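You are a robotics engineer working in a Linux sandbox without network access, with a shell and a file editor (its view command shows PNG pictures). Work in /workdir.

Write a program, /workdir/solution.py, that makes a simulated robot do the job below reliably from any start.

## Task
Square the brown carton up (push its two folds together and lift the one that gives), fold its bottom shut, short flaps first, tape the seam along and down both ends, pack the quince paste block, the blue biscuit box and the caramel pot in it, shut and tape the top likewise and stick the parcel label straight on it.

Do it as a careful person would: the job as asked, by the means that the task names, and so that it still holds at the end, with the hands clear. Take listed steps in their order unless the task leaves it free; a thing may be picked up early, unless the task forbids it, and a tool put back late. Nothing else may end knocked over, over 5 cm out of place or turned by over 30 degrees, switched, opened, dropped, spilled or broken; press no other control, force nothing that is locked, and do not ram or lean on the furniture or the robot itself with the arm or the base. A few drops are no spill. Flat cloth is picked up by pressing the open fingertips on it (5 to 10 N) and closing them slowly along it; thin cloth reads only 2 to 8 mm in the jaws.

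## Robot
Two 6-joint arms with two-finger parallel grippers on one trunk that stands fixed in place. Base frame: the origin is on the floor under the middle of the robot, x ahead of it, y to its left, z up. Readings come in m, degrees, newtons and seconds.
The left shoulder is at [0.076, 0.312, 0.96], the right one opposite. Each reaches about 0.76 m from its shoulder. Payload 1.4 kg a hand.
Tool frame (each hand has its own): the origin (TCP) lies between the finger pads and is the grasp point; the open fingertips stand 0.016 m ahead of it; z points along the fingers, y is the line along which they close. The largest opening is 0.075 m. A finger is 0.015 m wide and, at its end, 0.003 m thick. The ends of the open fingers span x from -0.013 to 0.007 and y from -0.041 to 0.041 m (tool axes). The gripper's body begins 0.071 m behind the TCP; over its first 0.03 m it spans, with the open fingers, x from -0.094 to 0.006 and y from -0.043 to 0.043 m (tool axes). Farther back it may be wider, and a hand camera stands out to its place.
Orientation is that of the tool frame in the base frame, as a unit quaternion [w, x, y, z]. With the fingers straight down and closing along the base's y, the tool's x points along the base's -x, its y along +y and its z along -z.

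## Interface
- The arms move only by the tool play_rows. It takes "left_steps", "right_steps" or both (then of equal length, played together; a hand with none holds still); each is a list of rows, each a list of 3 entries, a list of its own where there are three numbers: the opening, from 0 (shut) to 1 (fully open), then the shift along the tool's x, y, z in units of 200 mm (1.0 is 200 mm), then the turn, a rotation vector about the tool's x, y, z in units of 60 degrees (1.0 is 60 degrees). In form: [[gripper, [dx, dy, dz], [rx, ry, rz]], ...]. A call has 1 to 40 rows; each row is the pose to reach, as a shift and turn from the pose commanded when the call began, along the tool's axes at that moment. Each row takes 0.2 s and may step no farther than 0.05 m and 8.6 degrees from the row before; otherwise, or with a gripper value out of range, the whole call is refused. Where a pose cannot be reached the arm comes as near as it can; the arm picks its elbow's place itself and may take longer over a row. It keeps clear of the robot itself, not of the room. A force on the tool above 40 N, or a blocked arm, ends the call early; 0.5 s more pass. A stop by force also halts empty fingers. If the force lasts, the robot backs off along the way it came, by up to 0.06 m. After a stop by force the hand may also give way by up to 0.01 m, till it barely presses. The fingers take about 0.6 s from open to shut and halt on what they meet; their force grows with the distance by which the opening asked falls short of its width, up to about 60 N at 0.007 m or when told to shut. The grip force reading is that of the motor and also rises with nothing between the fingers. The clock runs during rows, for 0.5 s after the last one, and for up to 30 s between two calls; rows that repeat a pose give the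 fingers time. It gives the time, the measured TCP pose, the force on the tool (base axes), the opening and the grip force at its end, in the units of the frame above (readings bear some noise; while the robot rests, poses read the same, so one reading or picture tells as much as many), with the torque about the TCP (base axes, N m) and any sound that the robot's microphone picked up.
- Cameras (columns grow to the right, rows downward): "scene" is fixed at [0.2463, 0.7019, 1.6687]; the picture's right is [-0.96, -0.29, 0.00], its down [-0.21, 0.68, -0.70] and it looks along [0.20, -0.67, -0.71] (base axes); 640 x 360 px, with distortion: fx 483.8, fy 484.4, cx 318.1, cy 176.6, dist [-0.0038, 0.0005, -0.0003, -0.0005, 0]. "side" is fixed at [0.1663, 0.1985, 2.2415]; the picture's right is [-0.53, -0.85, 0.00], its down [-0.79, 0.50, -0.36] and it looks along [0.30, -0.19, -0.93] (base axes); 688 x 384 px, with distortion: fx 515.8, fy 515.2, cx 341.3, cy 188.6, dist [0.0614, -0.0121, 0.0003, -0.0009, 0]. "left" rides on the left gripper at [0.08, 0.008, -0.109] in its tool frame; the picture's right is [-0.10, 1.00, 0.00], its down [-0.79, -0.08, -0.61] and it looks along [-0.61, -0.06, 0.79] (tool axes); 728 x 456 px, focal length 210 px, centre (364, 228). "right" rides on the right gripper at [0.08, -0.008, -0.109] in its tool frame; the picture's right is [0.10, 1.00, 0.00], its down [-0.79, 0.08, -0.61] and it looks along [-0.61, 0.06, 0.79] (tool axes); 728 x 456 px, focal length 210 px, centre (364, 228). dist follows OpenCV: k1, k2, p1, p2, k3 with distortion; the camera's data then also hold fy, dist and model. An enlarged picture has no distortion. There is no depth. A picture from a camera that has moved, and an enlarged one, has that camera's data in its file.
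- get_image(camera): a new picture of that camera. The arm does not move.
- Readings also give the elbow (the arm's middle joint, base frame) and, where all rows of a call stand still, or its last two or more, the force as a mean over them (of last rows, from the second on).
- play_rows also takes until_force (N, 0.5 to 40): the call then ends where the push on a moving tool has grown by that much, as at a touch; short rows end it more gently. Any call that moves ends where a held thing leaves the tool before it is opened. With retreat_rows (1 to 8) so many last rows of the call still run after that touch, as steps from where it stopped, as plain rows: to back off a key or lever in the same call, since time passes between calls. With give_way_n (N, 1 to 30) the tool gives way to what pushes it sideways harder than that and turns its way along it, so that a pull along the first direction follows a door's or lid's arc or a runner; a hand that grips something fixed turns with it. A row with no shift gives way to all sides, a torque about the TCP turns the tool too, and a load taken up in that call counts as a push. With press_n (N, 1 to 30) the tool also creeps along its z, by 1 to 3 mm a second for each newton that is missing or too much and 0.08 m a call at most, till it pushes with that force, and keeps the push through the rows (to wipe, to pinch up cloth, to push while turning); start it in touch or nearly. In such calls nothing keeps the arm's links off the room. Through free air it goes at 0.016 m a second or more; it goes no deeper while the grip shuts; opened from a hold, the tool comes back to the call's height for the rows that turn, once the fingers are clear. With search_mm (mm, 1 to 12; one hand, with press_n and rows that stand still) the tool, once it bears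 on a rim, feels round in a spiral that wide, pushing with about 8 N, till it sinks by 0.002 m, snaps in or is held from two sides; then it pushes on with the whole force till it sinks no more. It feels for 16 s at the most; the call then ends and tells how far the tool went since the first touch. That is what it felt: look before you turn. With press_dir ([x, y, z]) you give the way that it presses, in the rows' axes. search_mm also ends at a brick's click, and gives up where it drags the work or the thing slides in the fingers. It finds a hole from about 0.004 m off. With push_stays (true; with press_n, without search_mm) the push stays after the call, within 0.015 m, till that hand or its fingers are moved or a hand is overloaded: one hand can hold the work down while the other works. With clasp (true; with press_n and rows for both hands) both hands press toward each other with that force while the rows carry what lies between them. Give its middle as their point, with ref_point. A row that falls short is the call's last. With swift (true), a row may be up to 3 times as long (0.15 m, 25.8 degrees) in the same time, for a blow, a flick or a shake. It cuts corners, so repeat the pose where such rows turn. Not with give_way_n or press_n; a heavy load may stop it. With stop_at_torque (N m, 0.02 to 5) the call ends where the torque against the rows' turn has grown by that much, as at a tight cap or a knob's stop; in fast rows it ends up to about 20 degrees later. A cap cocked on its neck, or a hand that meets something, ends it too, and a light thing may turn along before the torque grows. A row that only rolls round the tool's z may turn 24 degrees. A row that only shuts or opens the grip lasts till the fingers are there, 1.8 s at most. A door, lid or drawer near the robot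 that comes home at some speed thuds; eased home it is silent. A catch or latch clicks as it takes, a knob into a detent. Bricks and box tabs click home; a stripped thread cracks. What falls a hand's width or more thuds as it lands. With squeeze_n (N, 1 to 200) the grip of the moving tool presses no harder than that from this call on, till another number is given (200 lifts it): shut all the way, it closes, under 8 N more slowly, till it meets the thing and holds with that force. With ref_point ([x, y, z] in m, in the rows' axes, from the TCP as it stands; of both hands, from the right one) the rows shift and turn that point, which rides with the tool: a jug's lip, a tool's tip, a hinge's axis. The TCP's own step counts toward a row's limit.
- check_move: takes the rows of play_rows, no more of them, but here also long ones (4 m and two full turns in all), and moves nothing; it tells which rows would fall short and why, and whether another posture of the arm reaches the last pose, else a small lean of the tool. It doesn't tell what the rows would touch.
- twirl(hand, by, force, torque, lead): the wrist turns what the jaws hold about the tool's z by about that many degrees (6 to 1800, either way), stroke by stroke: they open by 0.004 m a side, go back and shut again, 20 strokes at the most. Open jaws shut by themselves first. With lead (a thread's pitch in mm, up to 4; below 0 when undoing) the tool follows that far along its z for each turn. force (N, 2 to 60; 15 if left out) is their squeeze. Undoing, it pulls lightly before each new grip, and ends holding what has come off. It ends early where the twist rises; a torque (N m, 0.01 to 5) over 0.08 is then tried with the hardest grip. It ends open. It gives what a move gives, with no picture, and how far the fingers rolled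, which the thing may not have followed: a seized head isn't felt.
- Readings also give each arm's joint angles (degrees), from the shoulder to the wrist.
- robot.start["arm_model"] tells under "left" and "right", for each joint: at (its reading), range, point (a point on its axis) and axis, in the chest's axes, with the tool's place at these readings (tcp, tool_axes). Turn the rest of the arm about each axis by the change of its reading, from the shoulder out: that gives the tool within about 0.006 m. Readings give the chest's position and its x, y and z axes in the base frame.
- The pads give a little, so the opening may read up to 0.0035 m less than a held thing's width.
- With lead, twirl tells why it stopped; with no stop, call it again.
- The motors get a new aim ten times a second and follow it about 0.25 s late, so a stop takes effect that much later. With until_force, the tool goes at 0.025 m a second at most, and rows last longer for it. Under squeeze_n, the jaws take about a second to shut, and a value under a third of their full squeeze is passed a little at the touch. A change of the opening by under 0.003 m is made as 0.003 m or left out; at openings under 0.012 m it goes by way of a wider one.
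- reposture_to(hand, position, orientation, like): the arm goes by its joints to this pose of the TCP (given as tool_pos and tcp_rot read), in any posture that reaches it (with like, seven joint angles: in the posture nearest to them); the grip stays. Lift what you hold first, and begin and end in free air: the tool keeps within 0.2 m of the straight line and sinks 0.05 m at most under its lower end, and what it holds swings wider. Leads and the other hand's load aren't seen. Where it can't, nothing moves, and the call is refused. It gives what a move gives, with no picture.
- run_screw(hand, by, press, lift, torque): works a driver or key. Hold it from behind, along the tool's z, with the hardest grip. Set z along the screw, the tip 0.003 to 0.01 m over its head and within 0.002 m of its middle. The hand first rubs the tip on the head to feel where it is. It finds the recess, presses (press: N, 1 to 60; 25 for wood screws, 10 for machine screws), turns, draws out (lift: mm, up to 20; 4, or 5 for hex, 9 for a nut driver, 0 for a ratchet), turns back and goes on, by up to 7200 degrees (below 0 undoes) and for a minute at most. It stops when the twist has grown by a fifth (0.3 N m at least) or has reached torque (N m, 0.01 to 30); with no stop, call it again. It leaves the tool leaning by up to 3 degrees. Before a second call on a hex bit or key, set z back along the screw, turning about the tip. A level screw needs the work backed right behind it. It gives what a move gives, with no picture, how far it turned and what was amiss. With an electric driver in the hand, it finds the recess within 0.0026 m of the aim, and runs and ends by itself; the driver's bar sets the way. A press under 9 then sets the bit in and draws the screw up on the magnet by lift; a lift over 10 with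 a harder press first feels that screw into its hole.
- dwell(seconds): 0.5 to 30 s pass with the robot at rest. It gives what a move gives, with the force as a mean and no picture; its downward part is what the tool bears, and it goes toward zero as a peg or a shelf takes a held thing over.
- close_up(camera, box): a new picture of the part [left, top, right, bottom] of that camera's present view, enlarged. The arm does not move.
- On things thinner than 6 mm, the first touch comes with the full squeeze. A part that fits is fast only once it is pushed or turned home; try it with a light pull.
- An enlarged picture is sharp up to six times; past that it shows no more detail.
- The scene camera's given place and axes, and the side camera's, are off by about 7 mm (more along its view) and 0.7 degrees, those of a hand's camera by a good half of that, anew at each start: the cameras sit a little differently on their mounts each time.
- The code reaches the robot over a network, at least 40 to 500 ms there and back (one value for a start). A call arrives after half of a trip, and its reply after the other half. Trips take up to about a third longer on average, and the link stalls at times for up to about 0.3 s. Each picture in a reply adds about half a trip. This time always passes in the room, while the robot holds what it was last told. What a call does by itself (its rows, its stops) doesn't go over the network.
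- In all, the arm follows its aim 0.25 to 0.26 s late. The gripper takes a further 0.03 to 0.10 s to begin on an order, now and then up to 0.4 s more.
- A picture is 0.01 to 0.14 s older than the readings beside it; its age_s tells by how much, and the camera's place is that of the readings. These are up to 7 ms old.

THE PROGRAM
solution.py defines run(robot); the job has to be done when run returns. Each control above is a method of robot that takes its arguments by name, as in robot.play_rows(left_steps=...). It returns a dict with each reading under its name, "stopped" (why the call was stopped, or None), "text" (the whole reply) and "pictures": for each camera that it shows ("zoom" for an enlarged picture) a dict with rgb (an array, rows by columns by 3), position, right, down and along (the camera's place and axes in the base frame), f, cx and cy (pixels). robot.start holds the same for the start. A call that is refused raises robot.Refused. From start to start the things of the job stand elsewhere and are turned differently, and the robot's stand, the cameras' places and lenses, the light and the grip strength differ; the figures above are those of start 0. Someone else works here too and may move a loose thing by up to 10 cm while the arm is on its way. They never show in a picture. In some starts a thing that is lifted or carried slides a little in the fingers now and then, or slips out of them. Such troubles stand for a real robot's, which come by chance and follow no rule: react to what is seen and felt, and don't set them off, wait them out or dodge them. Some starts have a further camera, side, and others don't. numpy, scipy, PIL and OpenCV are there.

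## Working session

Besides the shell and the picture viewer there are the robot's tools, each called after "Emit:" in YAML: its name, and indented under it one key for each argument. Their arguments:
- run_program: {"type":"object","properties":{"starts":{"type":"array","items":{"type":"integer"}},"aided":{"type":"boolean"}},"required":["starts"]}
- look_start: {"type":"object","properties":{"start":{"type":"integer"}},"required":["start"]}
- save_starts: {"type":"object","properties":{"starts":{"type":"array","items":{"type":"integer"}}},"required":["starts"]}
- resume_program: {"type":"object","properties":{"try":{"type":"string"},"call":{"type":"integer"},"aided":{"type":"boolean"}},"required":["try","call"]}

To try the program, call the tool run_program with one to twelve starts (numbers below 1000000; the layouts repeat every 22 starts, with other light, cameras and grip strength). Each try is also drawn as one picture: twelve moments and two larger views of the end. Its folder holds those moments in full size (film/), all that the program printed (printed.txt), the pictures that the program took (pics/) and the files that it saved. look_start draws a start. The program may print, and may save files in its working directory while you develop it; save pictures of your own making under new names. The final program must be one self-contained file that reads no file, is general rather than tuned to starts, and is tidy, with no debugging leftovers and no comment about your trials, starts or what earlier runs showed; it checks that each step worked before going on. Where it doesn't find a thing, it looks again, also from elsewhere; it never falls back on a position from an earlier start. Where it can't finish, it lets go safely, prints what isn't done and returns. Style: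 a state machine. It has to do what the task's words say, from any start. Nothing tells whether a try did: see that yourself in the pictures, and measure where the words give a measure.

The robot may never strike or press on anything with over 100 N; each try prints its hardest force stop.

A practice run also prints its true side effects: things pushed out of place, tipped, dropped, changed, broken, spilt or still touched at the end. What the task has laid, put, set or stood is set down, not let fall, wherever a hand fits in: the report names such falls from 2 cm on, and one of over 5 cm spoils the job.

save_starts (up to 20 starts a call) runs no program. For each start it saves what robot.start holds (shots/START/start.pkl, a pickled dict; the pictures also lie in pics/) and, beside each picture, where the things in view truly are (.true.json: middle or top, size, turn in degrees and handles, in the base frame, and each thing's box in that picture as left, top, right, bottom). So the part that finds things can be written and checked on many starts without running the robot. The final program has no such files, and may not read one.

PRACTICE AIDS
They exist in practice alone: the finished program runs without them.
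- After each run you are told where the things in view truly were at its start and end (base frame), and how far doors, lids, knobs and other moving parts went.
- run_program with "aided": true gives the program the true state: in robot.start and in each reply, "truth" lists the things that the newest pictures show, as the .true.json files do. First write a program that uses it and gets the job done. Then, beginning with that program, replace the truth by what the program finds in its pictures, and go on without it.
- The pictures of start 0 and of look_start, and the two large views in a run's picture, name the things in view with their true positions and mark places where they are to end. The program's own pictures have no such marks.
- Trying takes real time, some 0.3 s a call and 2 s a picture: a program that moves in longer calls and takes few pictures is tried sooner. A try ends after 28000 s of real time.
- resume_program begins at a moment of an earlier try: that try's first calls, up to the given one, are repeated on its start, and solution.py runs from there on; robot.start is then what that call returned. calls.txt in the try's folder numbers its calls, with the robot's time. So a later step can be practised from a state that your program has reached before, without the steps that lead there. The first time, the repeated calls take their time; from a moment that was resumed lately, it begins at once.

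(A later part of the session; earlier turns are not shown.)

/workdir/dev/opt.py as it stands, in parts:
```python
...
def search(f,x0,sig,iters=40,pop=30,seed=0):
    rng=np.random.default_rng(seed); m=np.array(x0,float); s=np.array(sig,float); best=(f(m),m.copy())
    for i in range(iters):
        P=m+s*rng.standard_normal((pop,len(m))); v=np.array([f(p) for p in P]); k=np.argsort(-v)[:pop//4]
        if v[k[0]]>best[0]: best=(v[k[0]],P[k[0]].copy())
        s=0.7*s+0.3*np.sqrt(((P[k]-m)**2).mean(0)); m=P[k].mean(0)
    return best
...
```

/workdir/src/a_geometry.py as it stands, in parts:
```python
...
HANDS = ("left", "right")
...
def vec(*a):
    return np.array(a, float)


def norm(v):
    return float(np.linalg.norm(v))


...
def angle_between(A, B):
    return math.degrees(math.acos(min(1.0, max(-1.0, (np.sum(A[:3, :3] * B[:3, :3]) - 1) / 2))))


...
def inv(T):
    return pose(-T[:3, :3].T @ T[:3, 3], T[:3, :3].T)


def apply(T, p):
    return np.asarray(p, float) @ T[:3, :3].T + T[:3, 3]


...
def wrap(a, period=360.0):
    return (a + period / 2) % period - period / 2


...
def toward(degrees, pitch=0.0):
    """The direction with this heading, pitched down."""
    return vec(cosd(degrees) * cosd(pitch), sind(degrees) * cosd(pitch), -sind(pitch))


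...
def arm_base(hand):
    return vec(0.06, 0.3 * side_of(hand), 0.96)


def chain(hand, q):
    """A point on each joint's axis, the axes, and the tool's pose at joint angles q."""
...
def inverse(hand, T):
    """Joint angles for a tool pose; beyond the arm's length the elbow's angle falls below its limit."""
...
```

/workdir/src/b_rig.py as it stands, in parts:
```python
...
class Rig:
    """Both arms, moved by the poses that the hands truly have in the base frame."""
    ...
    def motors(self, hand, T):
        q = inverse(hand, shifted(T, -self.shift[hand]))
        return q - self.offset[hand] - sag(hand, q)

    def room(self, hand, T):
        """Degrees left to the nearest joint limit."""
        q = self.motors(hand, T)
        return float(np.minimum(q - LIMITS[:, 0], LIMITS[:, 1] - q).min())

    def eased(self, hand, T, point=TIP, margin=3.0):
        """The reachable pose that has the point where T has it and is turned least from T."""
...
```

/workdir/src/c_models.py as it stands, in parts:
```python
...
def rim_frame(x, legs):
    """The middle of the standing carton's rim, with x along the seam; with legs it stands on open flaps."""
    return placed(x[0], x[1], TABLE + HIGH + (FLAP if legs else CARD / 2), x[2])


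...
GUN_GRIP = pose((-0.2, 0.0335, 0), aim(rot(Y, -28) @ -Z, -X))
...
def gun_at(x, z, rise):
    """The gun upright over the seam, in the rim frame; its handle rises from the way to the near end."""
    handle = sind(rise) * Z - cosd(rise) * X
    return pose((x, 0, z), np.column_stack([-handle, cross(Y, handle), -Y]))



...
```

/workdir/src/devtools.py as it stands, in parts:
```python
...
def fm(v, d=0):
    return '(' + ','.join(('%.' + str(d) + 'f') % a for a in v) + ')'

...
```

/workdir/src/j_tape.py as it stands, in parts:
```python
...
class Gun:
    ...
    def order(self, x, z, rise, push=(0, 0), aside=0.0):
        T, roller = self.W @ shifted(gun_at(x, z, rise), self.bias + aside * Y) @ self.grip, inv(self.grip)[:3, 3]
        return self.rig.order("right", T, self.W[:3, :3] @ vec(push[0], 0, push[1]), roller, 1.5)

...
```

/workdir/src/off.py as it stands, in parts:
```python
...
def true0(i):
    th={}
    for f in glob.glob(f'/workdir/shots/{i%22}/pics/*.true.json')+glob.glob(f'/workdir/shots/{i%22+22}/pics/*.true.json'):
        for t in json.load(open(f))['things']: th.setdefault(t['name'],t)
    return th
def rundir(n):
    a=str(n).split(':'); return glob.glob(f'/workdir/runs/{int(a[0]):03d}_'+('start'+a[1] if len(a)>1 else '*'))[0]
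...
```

```bash
cd /workdir/src; cat i_flaps.py k_pack.py
```

```text
# ================================================================ folding the flaps
# All in the rim frame. A flap's angle is 0 upright and 90 shut; let go, it springs back by nearly half.

STRAIGHT_EDGE, SLOPED_EDGE = vec(0.006, 0, 0.016), vec(-0.011, 0, 0.016)   # the fingertips' two corners
HOOKING_TIP = STRAIGHT_EDGE + 0.018 * Y
FOLDED = (52, 60, 52, 60)


def lean_axes(along, across, camera):
    """Fingers that point down, leaning along and across the seam, with the camera at this heading."""
    return aim(vec(math.tan(math.radians(along)), math.tan(math.radians(across)), -1), toward(camera))


def flap_normal(out, a):
    return cosd(a) * out + sind(a) * Z


def on_flap(out, a, along, off=0.0):
    """A point off the outer face of the flap on the side `out`, so far along from its hinge."""
    hinge = out * (LONG + CARD) / 2 - 0.004 * Z if out[0] else out * (SHORT + CARD) / 2
    return hinge + along * (cosd(a) * Z - sind(a) * out) + (CARD / 2 + off) * flap_normal(out, a)


def from_end(hand, lean):
    s = side_of(hand)
    return rot(X, -lean) @ aim((-s * sind(60), 0, -cosd(60)), s * X)


def arrive(scene, widths, **poses):
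    """Brings the hands down to their poses, making sure on the way that the carton is still in its place."""
    rig = scene.rig
    rig.travel(widths, **{h: [rig.eased(h, shifted(T, up * Z)) for up in (0.1, 0.06)] for h, T in poses.items()})
    scene.confirm_box(list(poses))
    poses = {h: rig.eased(h, T) for h, T in poses.items()}
    rig.go(poses, step=0.015)
    rig.settle(**poses)


def bend_outward(scene, flaps, most, forces):
    """Each hand pushes a flap outward, against the other's push; flaps gives for each its side, its angle and the hand's axes."""
    rig, W = scene.rig, scene.rim()

    def bending(share, off=0.0, force=0.0, up=0.0):
        stage = {}
        for h, (out, first, R) in flaps.items():
            a = first - share * (first + most)
            T = at_point(on_flap(out, a, 0.054, -0.009 - off) + up * Z, R)
            stage[h] = rig.order(h, W @ T, force * W[:3, :3] @ flap_normal(out, a - 12 * sind(2 * a)))
        return stage
    arrive(scene, {h: 0 for h in HANDS}, **bending(0, 0.02))
    rig.go(*[bending(s, 0, np.interp(s, (0, 0.2, 1), forces)) for s in np.linspace(0, 1, 7)], step=0.008)
    rig.look('scene'); show_truth(rig, 'bent')
    rig.go(bending(0.8), bending(0.45), bending(0.35, 0.005, up=0.07), step=0.012)


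def spread_long_flaps(scene):
    """A long flap that leans inward would bar the short ones' way."""
    bend_outward(scene, {"left": (-Y, scene.box[4], lean_axes(-42, 0, 0)), "right": (Y, scene.box[6], lean_axes(42, 0, 180))}, 25, (2, 3, 4))


def flare_short_flaps(scene):
    """Makes room for the hand that packs."""
    bend_outward(scene, {h: (side_of(h) * X, scene.box[6 - side_of(h)], lean_axes(-17 * side_of(h), -20, 90 + 16 * side_of(h))) for h in HANDS},
                 78, (2, 4, 5))


def fold_short_flaps(scene):
    """The inner finger of each hand folds a short flap; the jaws end astride the far long flap."""
    rig, W = scene.rig, scene.rim()
    first = {"left": scene.box[5], "right": scene.box[7]}

    def folding(share, off=0.0, push=1.0):
        stage = {}
        for h in HANDS:
            out, R, a = side_of(h) * X, from_end(h, 15), first[h] + share * (105 - first[h])
            point = vec(np.interp(a, (20, 60), (-0.011, 0.006)), np.sign(R[1, 1]) * 0.039, 0.016)
            T = W @ at_point(on_flap(out, a, np.interp(a, (0, 30, 90), (0.052, 0.058, 0.048)), off) - 0.034 * Y, R, point)
            force = push * np.interp(a, (first[h], first[h] + 15, 105), (2, 4.5, 5.5))
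            stage[h] = rig.order(h, T, -force * W[:3, :3] @ flap_normal(out, a - 15 * sind(2 * min(a, 90))), point)
        return stage
    arrive(scene, {h: 0.075 for h in HANDS}, **folding(0, 0.02, 0))
    rig.go(*map(folding, np.linspace(0, 1, 10)), step=0.008, turn=4, squeeze_n=20)


def fold_first_long_flap(scene):
    """Leans the far long flap over the short ones, hands it over to the left fingers and presses it shut."""
    rig, W = scene.rig, scene.rim()

    def astride(hand, lean, up, x=0.06, force=0.0):
        p = -Y * (SHORT + CARD) / 2 + side_of(hand) * x * X + up * (rot(X, -lean) @ Z)
        return rig.order(hand, W @ at_point(p, from_end(hand, lean), STRAIGHT_EDGE), -force * Z)

    def pressing(a, lean, force=0.0):
        R = rot(X, -lean) @ aim((-1, 0, -1), X)
        point = vec(0.006, -np.sign(R[1, 1]) * 0.017, 0.016)
        return rig.order("left", W @ at_point(on_flap(-Y, a, 0.05) + 0.03 * X, R, point), -force * Z, point)
    rig.go(*[{**{h: astride(h, lean, up, force=5) for h in HANDS}, "width": {h: width for h in HANDS}}
             for lean, up, width in ((28, -0.006, 0.035), (48, 0, 0.016))], step=0.008, turn=4)
    rig.move("right", astride("right", 52, 0.004, force=6), width=0, step=0.008, squeeze_n=25)
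    rig.jaws(right=0)
    if rig.opening("right") < 0.001:
        raise Trouble("the long flap is not in the jaws")
    rig.move("left", astride("left", 46, 0.022, 0.065), astride("left", 44, 0.04, 0.135), width=0.02, step=0.01)
    over = shifted(pressing(46, 5), 0.012 * Z)
    rig.move("left", shifted(astride("left", 30, 0.045, 0.135), 0.04 * Z), shifted(over, 0.03 * Z), over, width=0.034, step=0.02)
    rig.settle(left=over)
    rig.move("left", pressing(46, 5, 2), pressing(50, 5, 7), step=0.008)
    rig.move("right", astride("right", 50, 0.022, 0.065), astride("right", 48, 0.04, 0.135),
             shifted(astride("right", 40, 0.045, 0.14), 0.05 * Z), width=0.02, step=0.01)
    rig.move("left", pressing(62, 3, 10), pressing(76, 0, 11), pressing(90, -6, 14), step=0.008)
    rig.wait(3)
    rig.move("left", pressing(85, -4), pressing(55, 0), shifted(pressing(45, 0), 0.06 * Z), step=0.012)


def flap_pinch(a):
    """The right hand's pose on the left long flap, which leans by this angle."""
    return turned(pose((-0.085, 0.072, 0.04), lean_axes(40, 0, 180)), X, a, vec(0, 0.072, 0))


def on_left_flap(a):
    """The left hand over that flap: one fingertip lies on it, the other is hooked behind its edge."""
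    return at_point(on_flap(Y, a, 0.05) + 0.01 * X, aim(toward(-35, 47), -Z), HOOKING_TIP)


def carry_by_flap(scene, spot, G):
    """Slides and turns the carton to a spot with the grip G on the upright long flap on its left, and keeps hold of that."""
    rig, W, goal = scene.rig, scene.rim(), rim_frame(spot, scene.legs)
    before = rig.eased("right", W @ G @ pose(-0.075 * Z))
    rig.travel({"right": 0.04}, right=[rig.eased("right", shifted(before, 0.05 * Z)), before])
    scene.confirm_box(["right"])
    rig.move("right", W @ G, step=0.015)
    rig.settle(right=W @ G)
    rig.jaws(40, right=0)
    if rig.opening("right") < 0.001:
        raise Trouble("the flap is not in the jaws")
    rig.move("right", *[blend(W, goal, s) @ G for s in np.linspace(0.1, 1, 10)], step=0.02, turn=6, carrying=True)
    rig.settle(right=goal @ G)
    scene.box = vec(*spot, *scene.box[3:])


def fold_second_long_flap(scene):
    """Leans the flap that the right hand holds, hands it over to the left fingers and presses it shut."""
    rig, W = scene.rig, scene.rim()

    def pressing(a, force=0.0, up=0.0):
        return rig.order("left", shifted(W @ on_left_flap(a), up * Z), -force * Z, HOOKING_TIP)
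    rig.move("right", *[rig.order("right", W @ flap_pinch(a), -min(8, 4 + a / 8) * Z) for a in np.linspace(scene.box[6], 42, 6)], step=0.01, turn=4)
    rig.look('scene'); show_truth(rig, 'leaned'); status(rig)
    slid = apply(rig.tool("right") @ inv(flap_pinch(0)), on_flap(Y, 0, 0.05)) - apply(W, on_flap(Y, 41, 0.05))
    print('slid', fm(1000 * slid))
    W = shifted(W, (slid @ W[:3, 1]) * W[:3, 1])
    over = pressing(41, up=slid[2] + 0.016)
    rig.travel({"left": 0.036}, left=[rig.eased("left", shifted(over, 0.06 * Z - 0.03 * W[:3, 0] + 0.03 * W[:3, 1])), over])
    rig.settle(left=over)
    rig.move("left", pressing(41, 2), pressing(45, 8), step=0.008)
    rig.look('scene'); show_truth(rig, 'taken'); status(rig)
    rig.move("right", W @ flap_pinch(42), step=0.01)
    rig.jaws(right=0.014)
    rig.move("right", *[rig.eased("right", W @ shifted(flap_pinch(41), d)) for d in (vec(-0.025, -0.004, 0.008), vec(-0.06, -0.015, 0.025), vec(-0.06, -0.05, 0.07))], step=0.012)
    rig.look('scene'); show_truth(rig, 'out'); status(rig)
    rig.move("left", pressing(58, 10), pressing(76, 11), pressing(90, 14), step=0.008)
    rig.wait(3)
    rig.look('scene'); show_truth(rig, 'shut'); status(rig)
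    rig.move("left", pressing(85), pressing(55), pressing(45, up=0.06), step=0.012)


# ================================================================ turning the carton over and packing it

PACKING = {POT: (-0.066, 0.0), BISCUITS: (0.032, 0.0), QUINCE: (0.032, 0.042)}   # in this order: place along the seam, height above the floor


def sideways(hand, tip, inward, camera, tilt):
    """The pose whose fingers point inward and down by the tilt, as far as the wrist can swing."""
    T = at_point(tip, aim(inward, camera))
    for _ in range(3):
        ahead = unit((apply(T, WRIST_IN_TOOL) - arm_base(hand)) * (1, 1, 0))
        share = max(inward @ ahead, 0.12)
        z = math.sqrt(1 - share ** 2) * side_of(hand) * cross(ahead, Z) + share * ahead - max(math.tan(math.radians(tilt)), 0.3 * share) * Z
        T = at_point(tip, aim(z, camera), vec(-0.003, 0, 0.016))
    return T


def turn_over(scene):
    """Clasps the carton by its long walls, rolls it over in the air and sets it on its taped bottom."""
    rig, depth, width = scene.rig, 0.066, 0.045
    x = packing_spot(scene)[0] + 0.01
    first, high, last = scene.rim() @ pose(-depth * Z), pose((0.43, 0, TABLE + 0.185)), pose((x, -0.07, TABLE + depth + CARD))

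    def clasp(F, roll, tilt, push=6.0, gap=0.0):
        stage = {}
        for h in HANDS:
            out = side_of(h) * F[:3, 1]
            T = sideways(h, F[:3, 3] + (SHORT / 2 + CARD + gap) * out, -out, F[:3, :3] @ rot(Y, roll) @ X, tilt)
            stage[h] = rig.order(h, shifted(T, abs(T[:3, 1] @ out) * width / 2 * out), push * (0.08 * Z - out))
        return stage
    arrive(scene, {h: width for h in HANDS}, **clasp(first, 0, 7, 0, 0.022))
    rig.go(clasp(first, 0, 7, 0), clasp(first, 0, 7), step=0.008)
    rig.go(*[clasp(shifted(blend(first, high, s), 0.015 * sind(180 * s) * Z), 0, 7 - 7 * s) for s in np.linspace(0.1, 1, 10)], step=0.015)
    rig.go(*[clasp(high, roll, 0) for roll in range(10, 181, 10)], turn=6)
    rig.go(*[clasp(blend(high, shifted(last, 0.02 * Z), s), 180, 20 * s) for s in np.linspace(0.2, 1, 5)], step=0.015)
    rig.go(clasp(shifted(last, -0.003 * Z), 180, 20), step=0.006)
    rig.go(clasp(last, 180, 20, 0), clasp(last, 180, 20, 0, 0.025), step=0.008)
    rig.go(clasp(shifted(last, 0.17 * Z), 180, 30, 0, 0.04))
    scene.box, scene.legs = vec(x, -0.07, 0, scene.box[3], *UPRIGHT), False


def shift_open_carton(scene, spot):
    """Slides the open carton to a spot by the middle of a long flap."""
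    rig = scene.rig
    carry_by_flap(scene, spot, pose((0.01, 0.072, 0.052), lean_axes(30, 0, 180)))
    rig.jaws(right=0.03)
    rig.move("right", rig.eased("right", rig.cmd["right"] @ pose(-0.075 * Z)))


def pack(scene, name):
    """Takes a thing from the table and sets it down in the carton."""
    rig, (along, level) = scene.rig, PACKING[name]
    blocks = scene.obstacles(name) + open_carton(scene.rim())
    S, G = take(scene, "left", name, lambda place: next(iter(grasps(rig, name, place, [PACKING_TILT[name]], blocks)), None),
                KINDS[name].size[1], GOODS_SQUEEZE)

    def above(height):
        """The hand's pose with the thing so high over its place; higher up it keeps nearer to the middle."""
        x = along * np.interp(height + level, (0.02, 0.12), (1, 0.55))
        return rig.eased("left", scene.rim() @ pose((x, 0, 2 * CARD - HIGH + level + height)) @ G)
    over = above(0.19 - level)
    rig.move("left", *[rig.eased("left", shifted(S @ G, up * Z)) for up in (0.05, 0.2)], carrying=True)
    rig.travel(carrying=True, left=over)
    rig.settle(left=over)
    scene.confirm_box(["left"])
    rig.move("left", above(0.125 - level), above(0.075 - level), above(0.018), step=0.015, carrying=True)
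    rig.settle(left=above(0.018))
    rig.move("left", shifted(rig.cmd["left"], -0.021 * Z), step=0.008)
    rig.jaws(left=0.072)
    rig.move("left", above(0.05), above(0.125 - level), over, step=0.02)
    del scene.places[name]
```

```bash
cd /workdir/src; cat x6.py; cat /workdir/runs/072_start13/printed.txt | cut -c1-260 | head -30; echo; cat /workdir/runs/071_start13/printed.txt | cut -c1-900 | tail -12; python3 - <<'E'
import json,glob
f=sorted(glob.glob('/workdir/runs/071_start13/pics/*right.true.json'))
print(len(f))
for t in json.load(open(f[-1]))['things'] if f else []:
    if 'gun' in t['name'] or 'label' in t['name']: print(t)
for t in json.load(open('/workdir/shots/13/pics/000_scene.true.json'))['things']:
    if 'gun' in t['name'] or 'label' in t['name']: print(t)
E
```

```text
def run(robot):
    scene,rig,_=begin(robot); out=[]; h='right'; robot=rig.robot._r
    gun=Gun(scene); rig.load['right']=(4.5*Z,apply(inv(GUN_GRIP),(-0.115,0.05,0)))
    for legs in (False,True):
      for w,p in (((-.126,-.032,44),(0,0)),((-.12,-.05,44),(5,0))):
        for y in (-.23,-.19,-.15,-.11):
            for hd in (-20,-10,0):
                xs=np.arange(0.52,0.37,-0.006); C=[]
                for x in xs:
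                    gun.W=rim_frame((x,y,hd),legs); C.append(rig.command(h,gun.order(*w,p)))
                try: r=robot.check_move(right_steps=[rig.row(h,S,0.075) for S in C])
                except robot.Refused as e: print('refused',e); continue
                out.append((legs,w,y,hd,xs,C,r['text']))
    pickle.dump(out,open('probe.pkl','wb'))

 L p(449,-178,899) e(30,-31,69) 13.4d F(0,0,9) o36.2 | R p(304,-190,940) e(-2,1,-3) 0.3d F(-2,-0,-2) o13.8
shut T: sq90.0 bt=49 fb=90 ft=90 lb=90 lt=90 rb=90 rt=90 p(444,-212,792) x(-0.00,-0.00,1.00) y(-0.99,0.10,-0.00)
 L p(447,-192,868) e(58,-62,117) 23.3d F(-1,2,15) o35.8 | R p(304,-191,940) e(-2,1,-3) 0.4d F(-0,1,-0) o13.8
longT box (444,-212,-6,90,49,87,50,87) e (5,0,-0,-0,2,-12,-2,-11)  a0.97
MARK longT 402 t 697.1
 slid (-0.1,0.9,3.1) [[90.  7.]]   confirm (3,-0,-0) 0.71
   hold (-52,1,11)
held box (444,-212,-6,90,90,90,90,90) e (5,6,3,2,-0,0,-8,-0)  a0.46
 slid (0.6,0.9,1.3) [[90.  9.]] 128,-52(127,3,-51)0 120,-52(124,1,-52)0 120,-52(124,1,-52)0 120,-52(123,0,-55)0 120,-52(123,-2,-63)1 120,-50(122,-4,-60)1   [432 play_rows] heard: snap, rip
 120,-31(121,0,-37)2 120,-31(122,-0,-30)2 120,-14(121,2,-19)2 120,-14(122,1,-10)2 120,-12(112,4,5)2 124,22(124,-2,27)2 124,22(123,-1,27)2 102,22(101,1,21)2   [440 play_rows] heard: snap, rip
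 100,14(98,-7,12)3 80,14(96,-4,11)3 60,14(72,-2,12)4 45,14(48,-1,12)5 slid (-0.1,1.0,2.4) [[88. 10.]] 20,14(15,-0,12)6 -10,14(-14,-0,12)7 -40,14(-44,1,12)8 -70,14(-73,-0,13)9 -95,14(-168,-14,-46)10 -100,20(-104,8,12)10 slid (-0.3,0.8,2.6) [[83. 10.]] -129,18(-125,5,22)10   [455 play_rows] right hand out of reach, approached as far as the arm can: row 6 (row 6: the arm would meet the robot's body; short by 0.004 m and 0.0 degrees)
TROUBLE the right hand can't get there
0
{'name': 'parcel label', 'centre': [0.665, 0.11, 0.815], 'size': [0.076, 0.114, 0.0], 'yaw': -90.0, 'tilt': 0, 'foot_top_z': [0.814, 0.816], 'box': [328, 99, 385, 124]}
```

```bash
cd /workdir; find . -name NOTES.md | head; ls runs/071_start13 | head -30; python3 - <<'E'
import json,glob
for f in glob.glob('/workdir/shots/13/pics/*.true.json'):
  for t in json.load(open(f))['things']:
    if 'gun' in t['name'] or 'feeder' in t['name']: print(t)
E
```

```text
./NOTES.md
calls.txt
film
film.png
marks.pkl
pics
printed.txt
solution.py
v377.pkl
v402.pkl
v416.pkl
v423.pkl
```

```bash
cd /workdir/src; cat > /tmp/p1.py <<'E'
exec(open('/workdir/src/off.py').read())
P=pickle.load(open(rundir(72)+'/probe.pkl','rb'))
def seg(p,a,b):
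    t=np.clip((p-a)@(b-a)/((b-a)@(b-a)),0,1); return norm(p-a-t*(b-a))
for legs,w,y,hd,xs,C,text in P:
    bad=[(int(a),b) for a,b in re.findall(r'row (\d+)[^;]*?(body|limit|reach)',text)]
    rows=re.findall(r'row[s]? ([\d\-, to]+):? ([^;\n]*)',text)
    m=re.search(r'row[s]? (\d+)',text)
    k=int(m.group(1))-1 if m and 'body' in text else None
    if k is None: continue
    S=C[k]; q=inverse('right',S); pts,ax,T=chain('right',q); cam=apply(T,(0.08,0,-0.112))
    print(int(legs),w[1],y,hd,'x%.3f'%xs[k],'q',fm(q),'cam-upper %.0f cam-sh %.0f wr-sh %.0f j-sh %.0f'%(1000*seg(cam,pts[1],pts[2]),1000*norm(cam-pts[1]),1000*norm(pts[4]-pts[1]),1000*norm(pts[3]-pts[1])),'cam',fm(1000*cam),'wr',fm(1000*pts[4]))
E
python3 /tmp/p1.py
```

```text
0 -0.032 -0.23 -20 x0.424 q (-4,-87,172,33,37,102) cam-upper 162 cam-sh 163 wr-sh 73 j-sh 98 cam (83,-185,1074) wr (121,-304,1021)
0 -0.032 -0.23 -10 x0.430 q (-37,-32,163,66,15,20) cam-upper 66 cam-sh 123 wr-sh 74 j-sh 138 cam (81,-237,1058) wr (127,-350,999)
0 -0.032 -0.23 0 x0.478 q (-35,1,144,73,20,-1) cam-upper 62 cam-sh 117 wr-sh 155 j-sh 218 cam (137,-293,1059) wr (198,-398,999)
0 -0.032 -0.19 -10 x0.430 q (-9,-74,172,31,26,87) cam-upper 139 cam-sh 146 wr-sh 75 j-sh 98 cam (77,-199,1062) wr (134,-311,1011)
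0 -0.032 -0.19 0 x0.442 q (-30,-16,156,65,17,12) cam-upper 62 cam-sh 114 wr-sh 106 j-sh 168 cam (100,-255,1058) wr (163,-359,998)
0 -0.032 -0.15 0 x0.412 q (-14,-55,168,47,15,56) cam-upper 100 cam-sh 131 wr-sh 73 j-sh 117 cam (65,-219,1058) wr (136,-320,1003)
0 -0.032 -0.11 0 x0.376 q (16,-87,172,33,36,102) cam-upper 162 cam-sh 163 wr-sh 73 j-sh 99 cam (42,-185,1074) wr (118,-283,1021)
0 -0.05 -0.23 -20 x0.412 q (-26,-61,171,35,17,61) cam-upper 96 cam-sh 119 wr-sh 73 j-sh 102 cam (80,-217,1036) wr (133,-336,999)
0 -0.05 -0.23 -10 x0.418 q (-41,-25,164,58,12,7) cam-upper 58 cam-sh 95 wr-sh 75 j-sh 131 cam (78,-241,1022) wr (130,-360,981)
0 -0.05 -0.23 0 x0.472 q (-36,4,144,61,14,-5) cam-upper 63 cam-sh 91 wr-sh 163 j-sh 216 cam (141,-296,1022) wr (208,-406,980)
0 -0.05 -0.19 -10 x0.406 q (-22,-61,171,39,16,55) cam-upper 89 cam-sh 116 wr-sh 68 j-sh 101 cam (65,-217,1030) wr (133,-329,996)
0 -0.05 -0.19 0 x0.454 q (-26,-12,156,42,11,19) cam-upper 68 cam-sh 89 wr-sh 134 j-sh 169 cam (120,-262,1023) wr (196,-367,984)
0 -0.05 -0.15 0 x0.400 q (-16,-54,170,37,15,49) cam-upper 82 cam-sh 110 wr-sh 73 j-sh 105 cam (60,-221,1027) wr (142,-324,994)
```

```bash
cd /workdir/src; cat > /tmp/p2.py <<'E'
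exec(open('/workdir/src/off.py').read())
rig=Rig.__new__(Rig); rig.offset={h:np.zeros(6) for h in HANDS}; rig.shift={h:np.zeros(3) for h in HANDS}; rig.load={'left':None,'right':(4.5*Z,apply(inv(GUN_GRIP),(-0.115,0.05,0)))}
def seg(p,a,b):
    t=np.clip((p-a)@(b-a)/((b-a)@(b-a)),0,1); return norm(p-a-t*(b-a))
def gaps(q):
    pts,ax,T=chain('right',q); cam=apply(T,(0.08,0,-0.112)); return seg(cam,pts[1],pts[2])-0.068,norm(pts[4]-pts[1])-0.075
ways=[(0.132,-0.05,79),(0.124,0.022,78),(-0.09,0.014,45),(-0.129,0.018,45),(-0.126,-0.032,45),(-0.12,-0.05,45)]
az=10
for legs in (False,):
  for rel in range(-40,-13,4):
    for d in np.arange(0.42,0.51,0.015):
        c=arm_base('right')+d*toward(az); W=rim_frame((c[0],c[1],az+rel),legs); o=[]
        for w in ways:
            T=W@gun_at(*w)@GUN_GRIP; roller=inv(GUN_GRIP)[:3,3]
            E=rig.eased('right',T,roller,3); C=rig.order('right',T,None,roller,3); q=rig.motors('right',C); q0=rig.motors('right',E)
            o.append((angle_between(E,T),min(*gaps(q),*gaps(q0)),rig.room('right',T)))
        o=np.array(o); print(rel,'%.3f'%d,'turn',fm(o[:,0]),'gap',fm(1000*o[2:,1]),'room',fm(o[:,2]))
E
python3 /tmp/p2.py
```

```text
-40 0.420 turn (0,0,8,12,12,12) gap (76,60,45,52) room (4,4,-7,-12,-12,-11)
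-40 0.435 turn (0,0,8,12,12,12) gap (88,70,53,59) room (3,2,-6,-11,-11,-10)
-40 0.450 turn (1,1,8,12,12,11) gap (100,81,60,66) room (1,1,-6,-10,-10,-9)
-40 0.465 turn (2,2,8,12,11,11) gap (113,92,71,73) room (0,-0,-6,-10,-9,-9)
-40 0.480 turn (2,2,8,11,11,11) gap (125,104,85,84) room (-1,-1,-6,-9,-9,-8)
-40 0.495 turn (3,3,8,11,11,10) gap (139,116,99,99) room (-2,-2,-5,-9,-8,-8)
-40 0.510 turn (3,4,8,11,11,10) gap (152,129,112,113) room (-3,-3,-5,-8,-8,-8)
-36 0.420 turn (0,0,4,7,8,8) gap (73,55,41,48) room (9,9,-2,-7,-7,-6)
-36 0.435 turn (0,0,4,7,7,7) gap (85,66,49,56) room (8,8,-2,-6,-6,-5)
-36 0.450 turn (0,0,4,7,7,7) gap (97,77,57,63) room (7,6,-2,-6,-5,-5)
-36 0.465 turn (0,0,4,7,7,6) gap (110,89,67,70) room (5,5,-2,-5,-5,-4)
-36 0.480 turn (0,0,4,7,7,6) gap (123,101,81,81) room (4,4,-2,-5,-5,-4)
-36 0.495 turn (0,0,4,7,7,6) gap (137,113,95,95) room (3,3,-2,-5,-4,-4)
-36 0.510 turn (0,1,4,7,6,6) gap (150,126,109,110) room (2,-13,-1,-4,-4,-4)
-32 0.420 turn (0,0,0,2,4,6) gap (70,51,37,45) room (15,15,5,-0,-2,-6)
-32 0.435 turn (0,0,0,2,3,5) gap (82,61,46,53) room (14,13,4,-0,-1,-4)
-32 0.450 turn (0,0,0,2,2,3) gap (95,72,54,61) room (12,12,4,0,0,-2)
-32 0.465 turn (0,0,0,2,2,2) gap (108,84,62,68) room (11,11,4,0,0,0)
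-32 0.480 turn (0,0,0,2,2,2) gap (121,96,76,76) room (10,3,3,0,0,1)
-32 0.495 turn (0,1,0,2,2,2) gap (134,109,91,91) room (3,-17,3,0,0,1)
-32 0.510 turn (2,3,0,2,2,2) gap (148,122,105,106) room (-18,-27,3,0,0,1)
-28 0.420 turn (0,0,0,0,2,4) gap (75,50,32,40) room (21,21,13,10,-0,-4)
-28 0.435 turn (0,0,0,0,2,3) gap (87,60,42,49) room (20,19,12,9,1,-2)
-28 0.450 turn (0,0,0,0,1,2) gap (99,71,51,58) room (18,9,11,8,2,-0)
-28 0.465 turn (0,1,0,0,0,1) gap (112,83,62,66) room (11,-14,10,7,4,2)
-28 0.480 turn (1,2,0,0,0,0) gap (125,95,76,77) room (-13,-23,10,7,6,4)
-28 0.495 turn (2,4,0,0,0,0) gap (138,108,90,92) room (-23,-32,9,7,7,7)
-28 0.510 turn (4,6,0,0,0,0) gap (151,120,104,106) room (-33,-42,9,6,6,7)
-24 0.420 turn (0,0,0,0,0,1) gap (83,56,28,34) room (25,12,17,15,4,1)
-24 0.435 turn (0,0,0,0,0,1) gap (94,66,41,45) room (16,-3,18,15,4,2)
-24 0.450 turn (0,2,0,0,0,0) gap (106,77,54,55) room (-0,-19,19,15,6,3)
-24 0.465 turn (2,3,0,0,0,0) gap (119,88,68,69) room (-19,-28,19,16,7,5)
-24 0.480 turn (3,5,0,0,0,0) gap (132,100,82,83) room (-28,-37,18,16,9,7)
-24 0.495 turn (5,6,0,0,0,0) gap (145,113,96,98) room (-38,-47,17,15,11,10)
-24 0.510 turn (7,8,0,0,0,0) gap (158,125,110,112) room (-49,-57,16,14,14,13)
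-20 0.420 turn (0,1,0,0,0,0) gap (93,65,40,40) room (8,-16,20,19,11,8)
-20 0.435 turn (1,3,0,0,0,0) gap (104,75,52,53) room (-15,-24,22,21,11,9)
-20 0.450 turn (3,4,0,0,0,0) gap (114,86,65,66) room (-24,-34,23,21,12,9)
-20 0.465 turn (4,6,0,0,0,0) gap (123,97,78,78) room (-34,-43,24,21,13,11)
-20 0.480 turn (6,7,0,0,0,0) gap (132,109,92,88) room (-44,-53,25,22,14,13)
-20 0.495 turn (7,9,0,0,0,0) gap (141,121,104,99) room (-54,-63,26,24,16,15)
-20 0.510 turn (9,10,0,0,0,0) gap (149,133,114,110) room (-65,-73,26,25,18,17)
-16 0.420 turn (2,4,0,0,0,0) gap (73,50,29,26) room (-19,-29,17,17,17,17)
-16 0.435 turn (3,5,0,0,0,0) gap (85,65,42,38) room (-29,-39,18,17,17,17)
-16 0.450 turn (5,7,0,0,0,0) gap (96,77,55,51) room (-39,-48,19,18,18,18)
-16 0.465 turn (7,8,0,0,0,0) gap (107,89,66,63) room (-49,-58,19,18,19,19)
-16 0.480 turn (8,10,0,0,0,0) gap (117,99,78,74) room (-60,-68,20,19,19,20)
-16 0.495 turn (10,11,0,0,0,0) gap (126,109,89,86) room (-71,-79,21,20,20,20)
-16 0.510 turn (11,13,0,0,0,0) gap (135,119,100,97) room (-82,-90,22,21,21,21)
```

```bash
cd /workdir/src; sed -i 's/for legs in (False,)/for legs in (True,)/; s/range(-40,-13,4)/range(-32,-17,4)/; s/np.arange(0.42,0.51,0.015)/np.arange(0.375,0.46,0.015)/' /tmp/p2.py; python3 /tmp/p2.py; grep -h spot ../runs/06[0-4]*/printed.txt; python3 - <<'E'
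exec(open('/workdir/src/off.py').read())
for i in range(22):
    th=true0(i); t=th['parcel label']; print(i,fm(1000*vec(*t['centre'][:2])),'%.0f'%wrap(t['yaw']+90,180),end=' | ')
E
```

```text
-32 0.375 turn (0,0,0,2,1,1) gap (99,93,45,30) room (20,18,7,-1,-0,1)
-32 0.390 turn (0,0,0,2,1,1) gap (106,97,51,37) room (18,18,6,-1,0,1)
-32 0.405 turn (0,0,0,2,2,1) gap (113,102,58,46) room (16,16,5,-0,0,1)
-32 0.420 turn (0,0,0,2,2,1) gap (121,109,67,56) room (15,14,5,-0,0,1)
-32 0.435 turn (0,0,0,2,2,1) gap (130,116,77,67) room (14,1,4,-0,0,1)
-32 0.450 turn (0,2,0,2,2,1) gap (140,124,87,78) room (12,-17,4,0,0,1)
-28 0.375 turn (0,0,0,0,0,0) gap (102,93,46,32) room (23,8,21,17,13,13)
-28 0.390 turn (0,0,0,0,0,0) gap (109,97,52,39) room (23,7,18,13,14,12)
-28 0.405 turn (0,0,0,0,0,0) gap (116,102,59,47) room (22,3,15,11,12,12)
-28 0.420 turn (0,1,0,0,0,0) gap (125,108,67,57) room (20,-15,14,10,10,11)
-28 0.435 turn (0,3,0,0,0,0) gap (134,115,76,67) room (9,-23,12,9,9,10)
-28 0.450 turn (1,4,0,0,0,0) gap (143,123,86,79) room (-14,-31,11,8,8,9)
-24 0.375 turn (0,1,0,0,0,0) gap (108,96,50,37) room (14,-4,21,15,19,18)
-24 0.390 turn (0,2,0,0,0,0) gap (114,100,56,45) room (12,-13,23,22,21,17)
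-24 0.405 turn (0,2,0,0,0,0) gap (122,106,64,53) room (9,-20,25,25,20,16)
-24 0.420 turn (0,4,0,0,0,0) gap (130,112,72,63) room (-4,-28,26,25,19,16)
-24 0.435 turn (2,5,0,0,0,0) gap (140,119,81,73) room (-19,-37,23,22,19,16)
-24 0.450 turn (3,6,0,0,0,0) gap (149,127,91,84) room (-28,-45,21,19,20,17)
-20 0.375 turn (0,4,0,3,0,0) gap (93,98,42,37) room (3,-19,13,-11,2,11)
-20 0.390 turn (1,4,0,0,0,0) gap (108,88,64,54) room (-2,-25,18,4,17,17)
-20 0.405 turn (1,5,0,0,0,0) gap (120,106,72,63) room (-16,-34,19,18,18,18)
-20 0.420 turn (3,6,0,0,0,0) gap (131,118,80,72) room (-24,-42,20,19,19,19)
-20 0.435 turn (4,7,0,0,0,0) gap (140,126,90,83) room (-34,-51,22,21,21,21)
-20 0.450 turn (6,9,0,0,0,0) gap (148,134,100,94) room (-43,-60,23,22,22,22)
   spot (0.43,-0.19,-13.00) 8.0
   spot (0.43,-0.21,-16.00) 8.0
0 (722,29) -13 | 1 (624,188) -29 | 2 (659,-113) 20 | 3 (755,8) -21 | 4 (702,-113) 11 | 5 (684,-47) -18 | 6 (678,137) 28 | 7 (699,110) -11 | 8 (756,-34) -10 | 9 (722,13) 25 | 10 (642,44) -5 | 11 (696,39) -10 | 12 (651,-144) 2 | 13 (665,110) 0 | 14 (665,10) 0 | 15 (708,-81) 0 | 16 (715,10) 0 | 17 (670,68) -3 | 18 (665,-85) 18 | 19 (615,110) 0 | 20 (630,49) -24 | 21 (668,186) -10 | 
```

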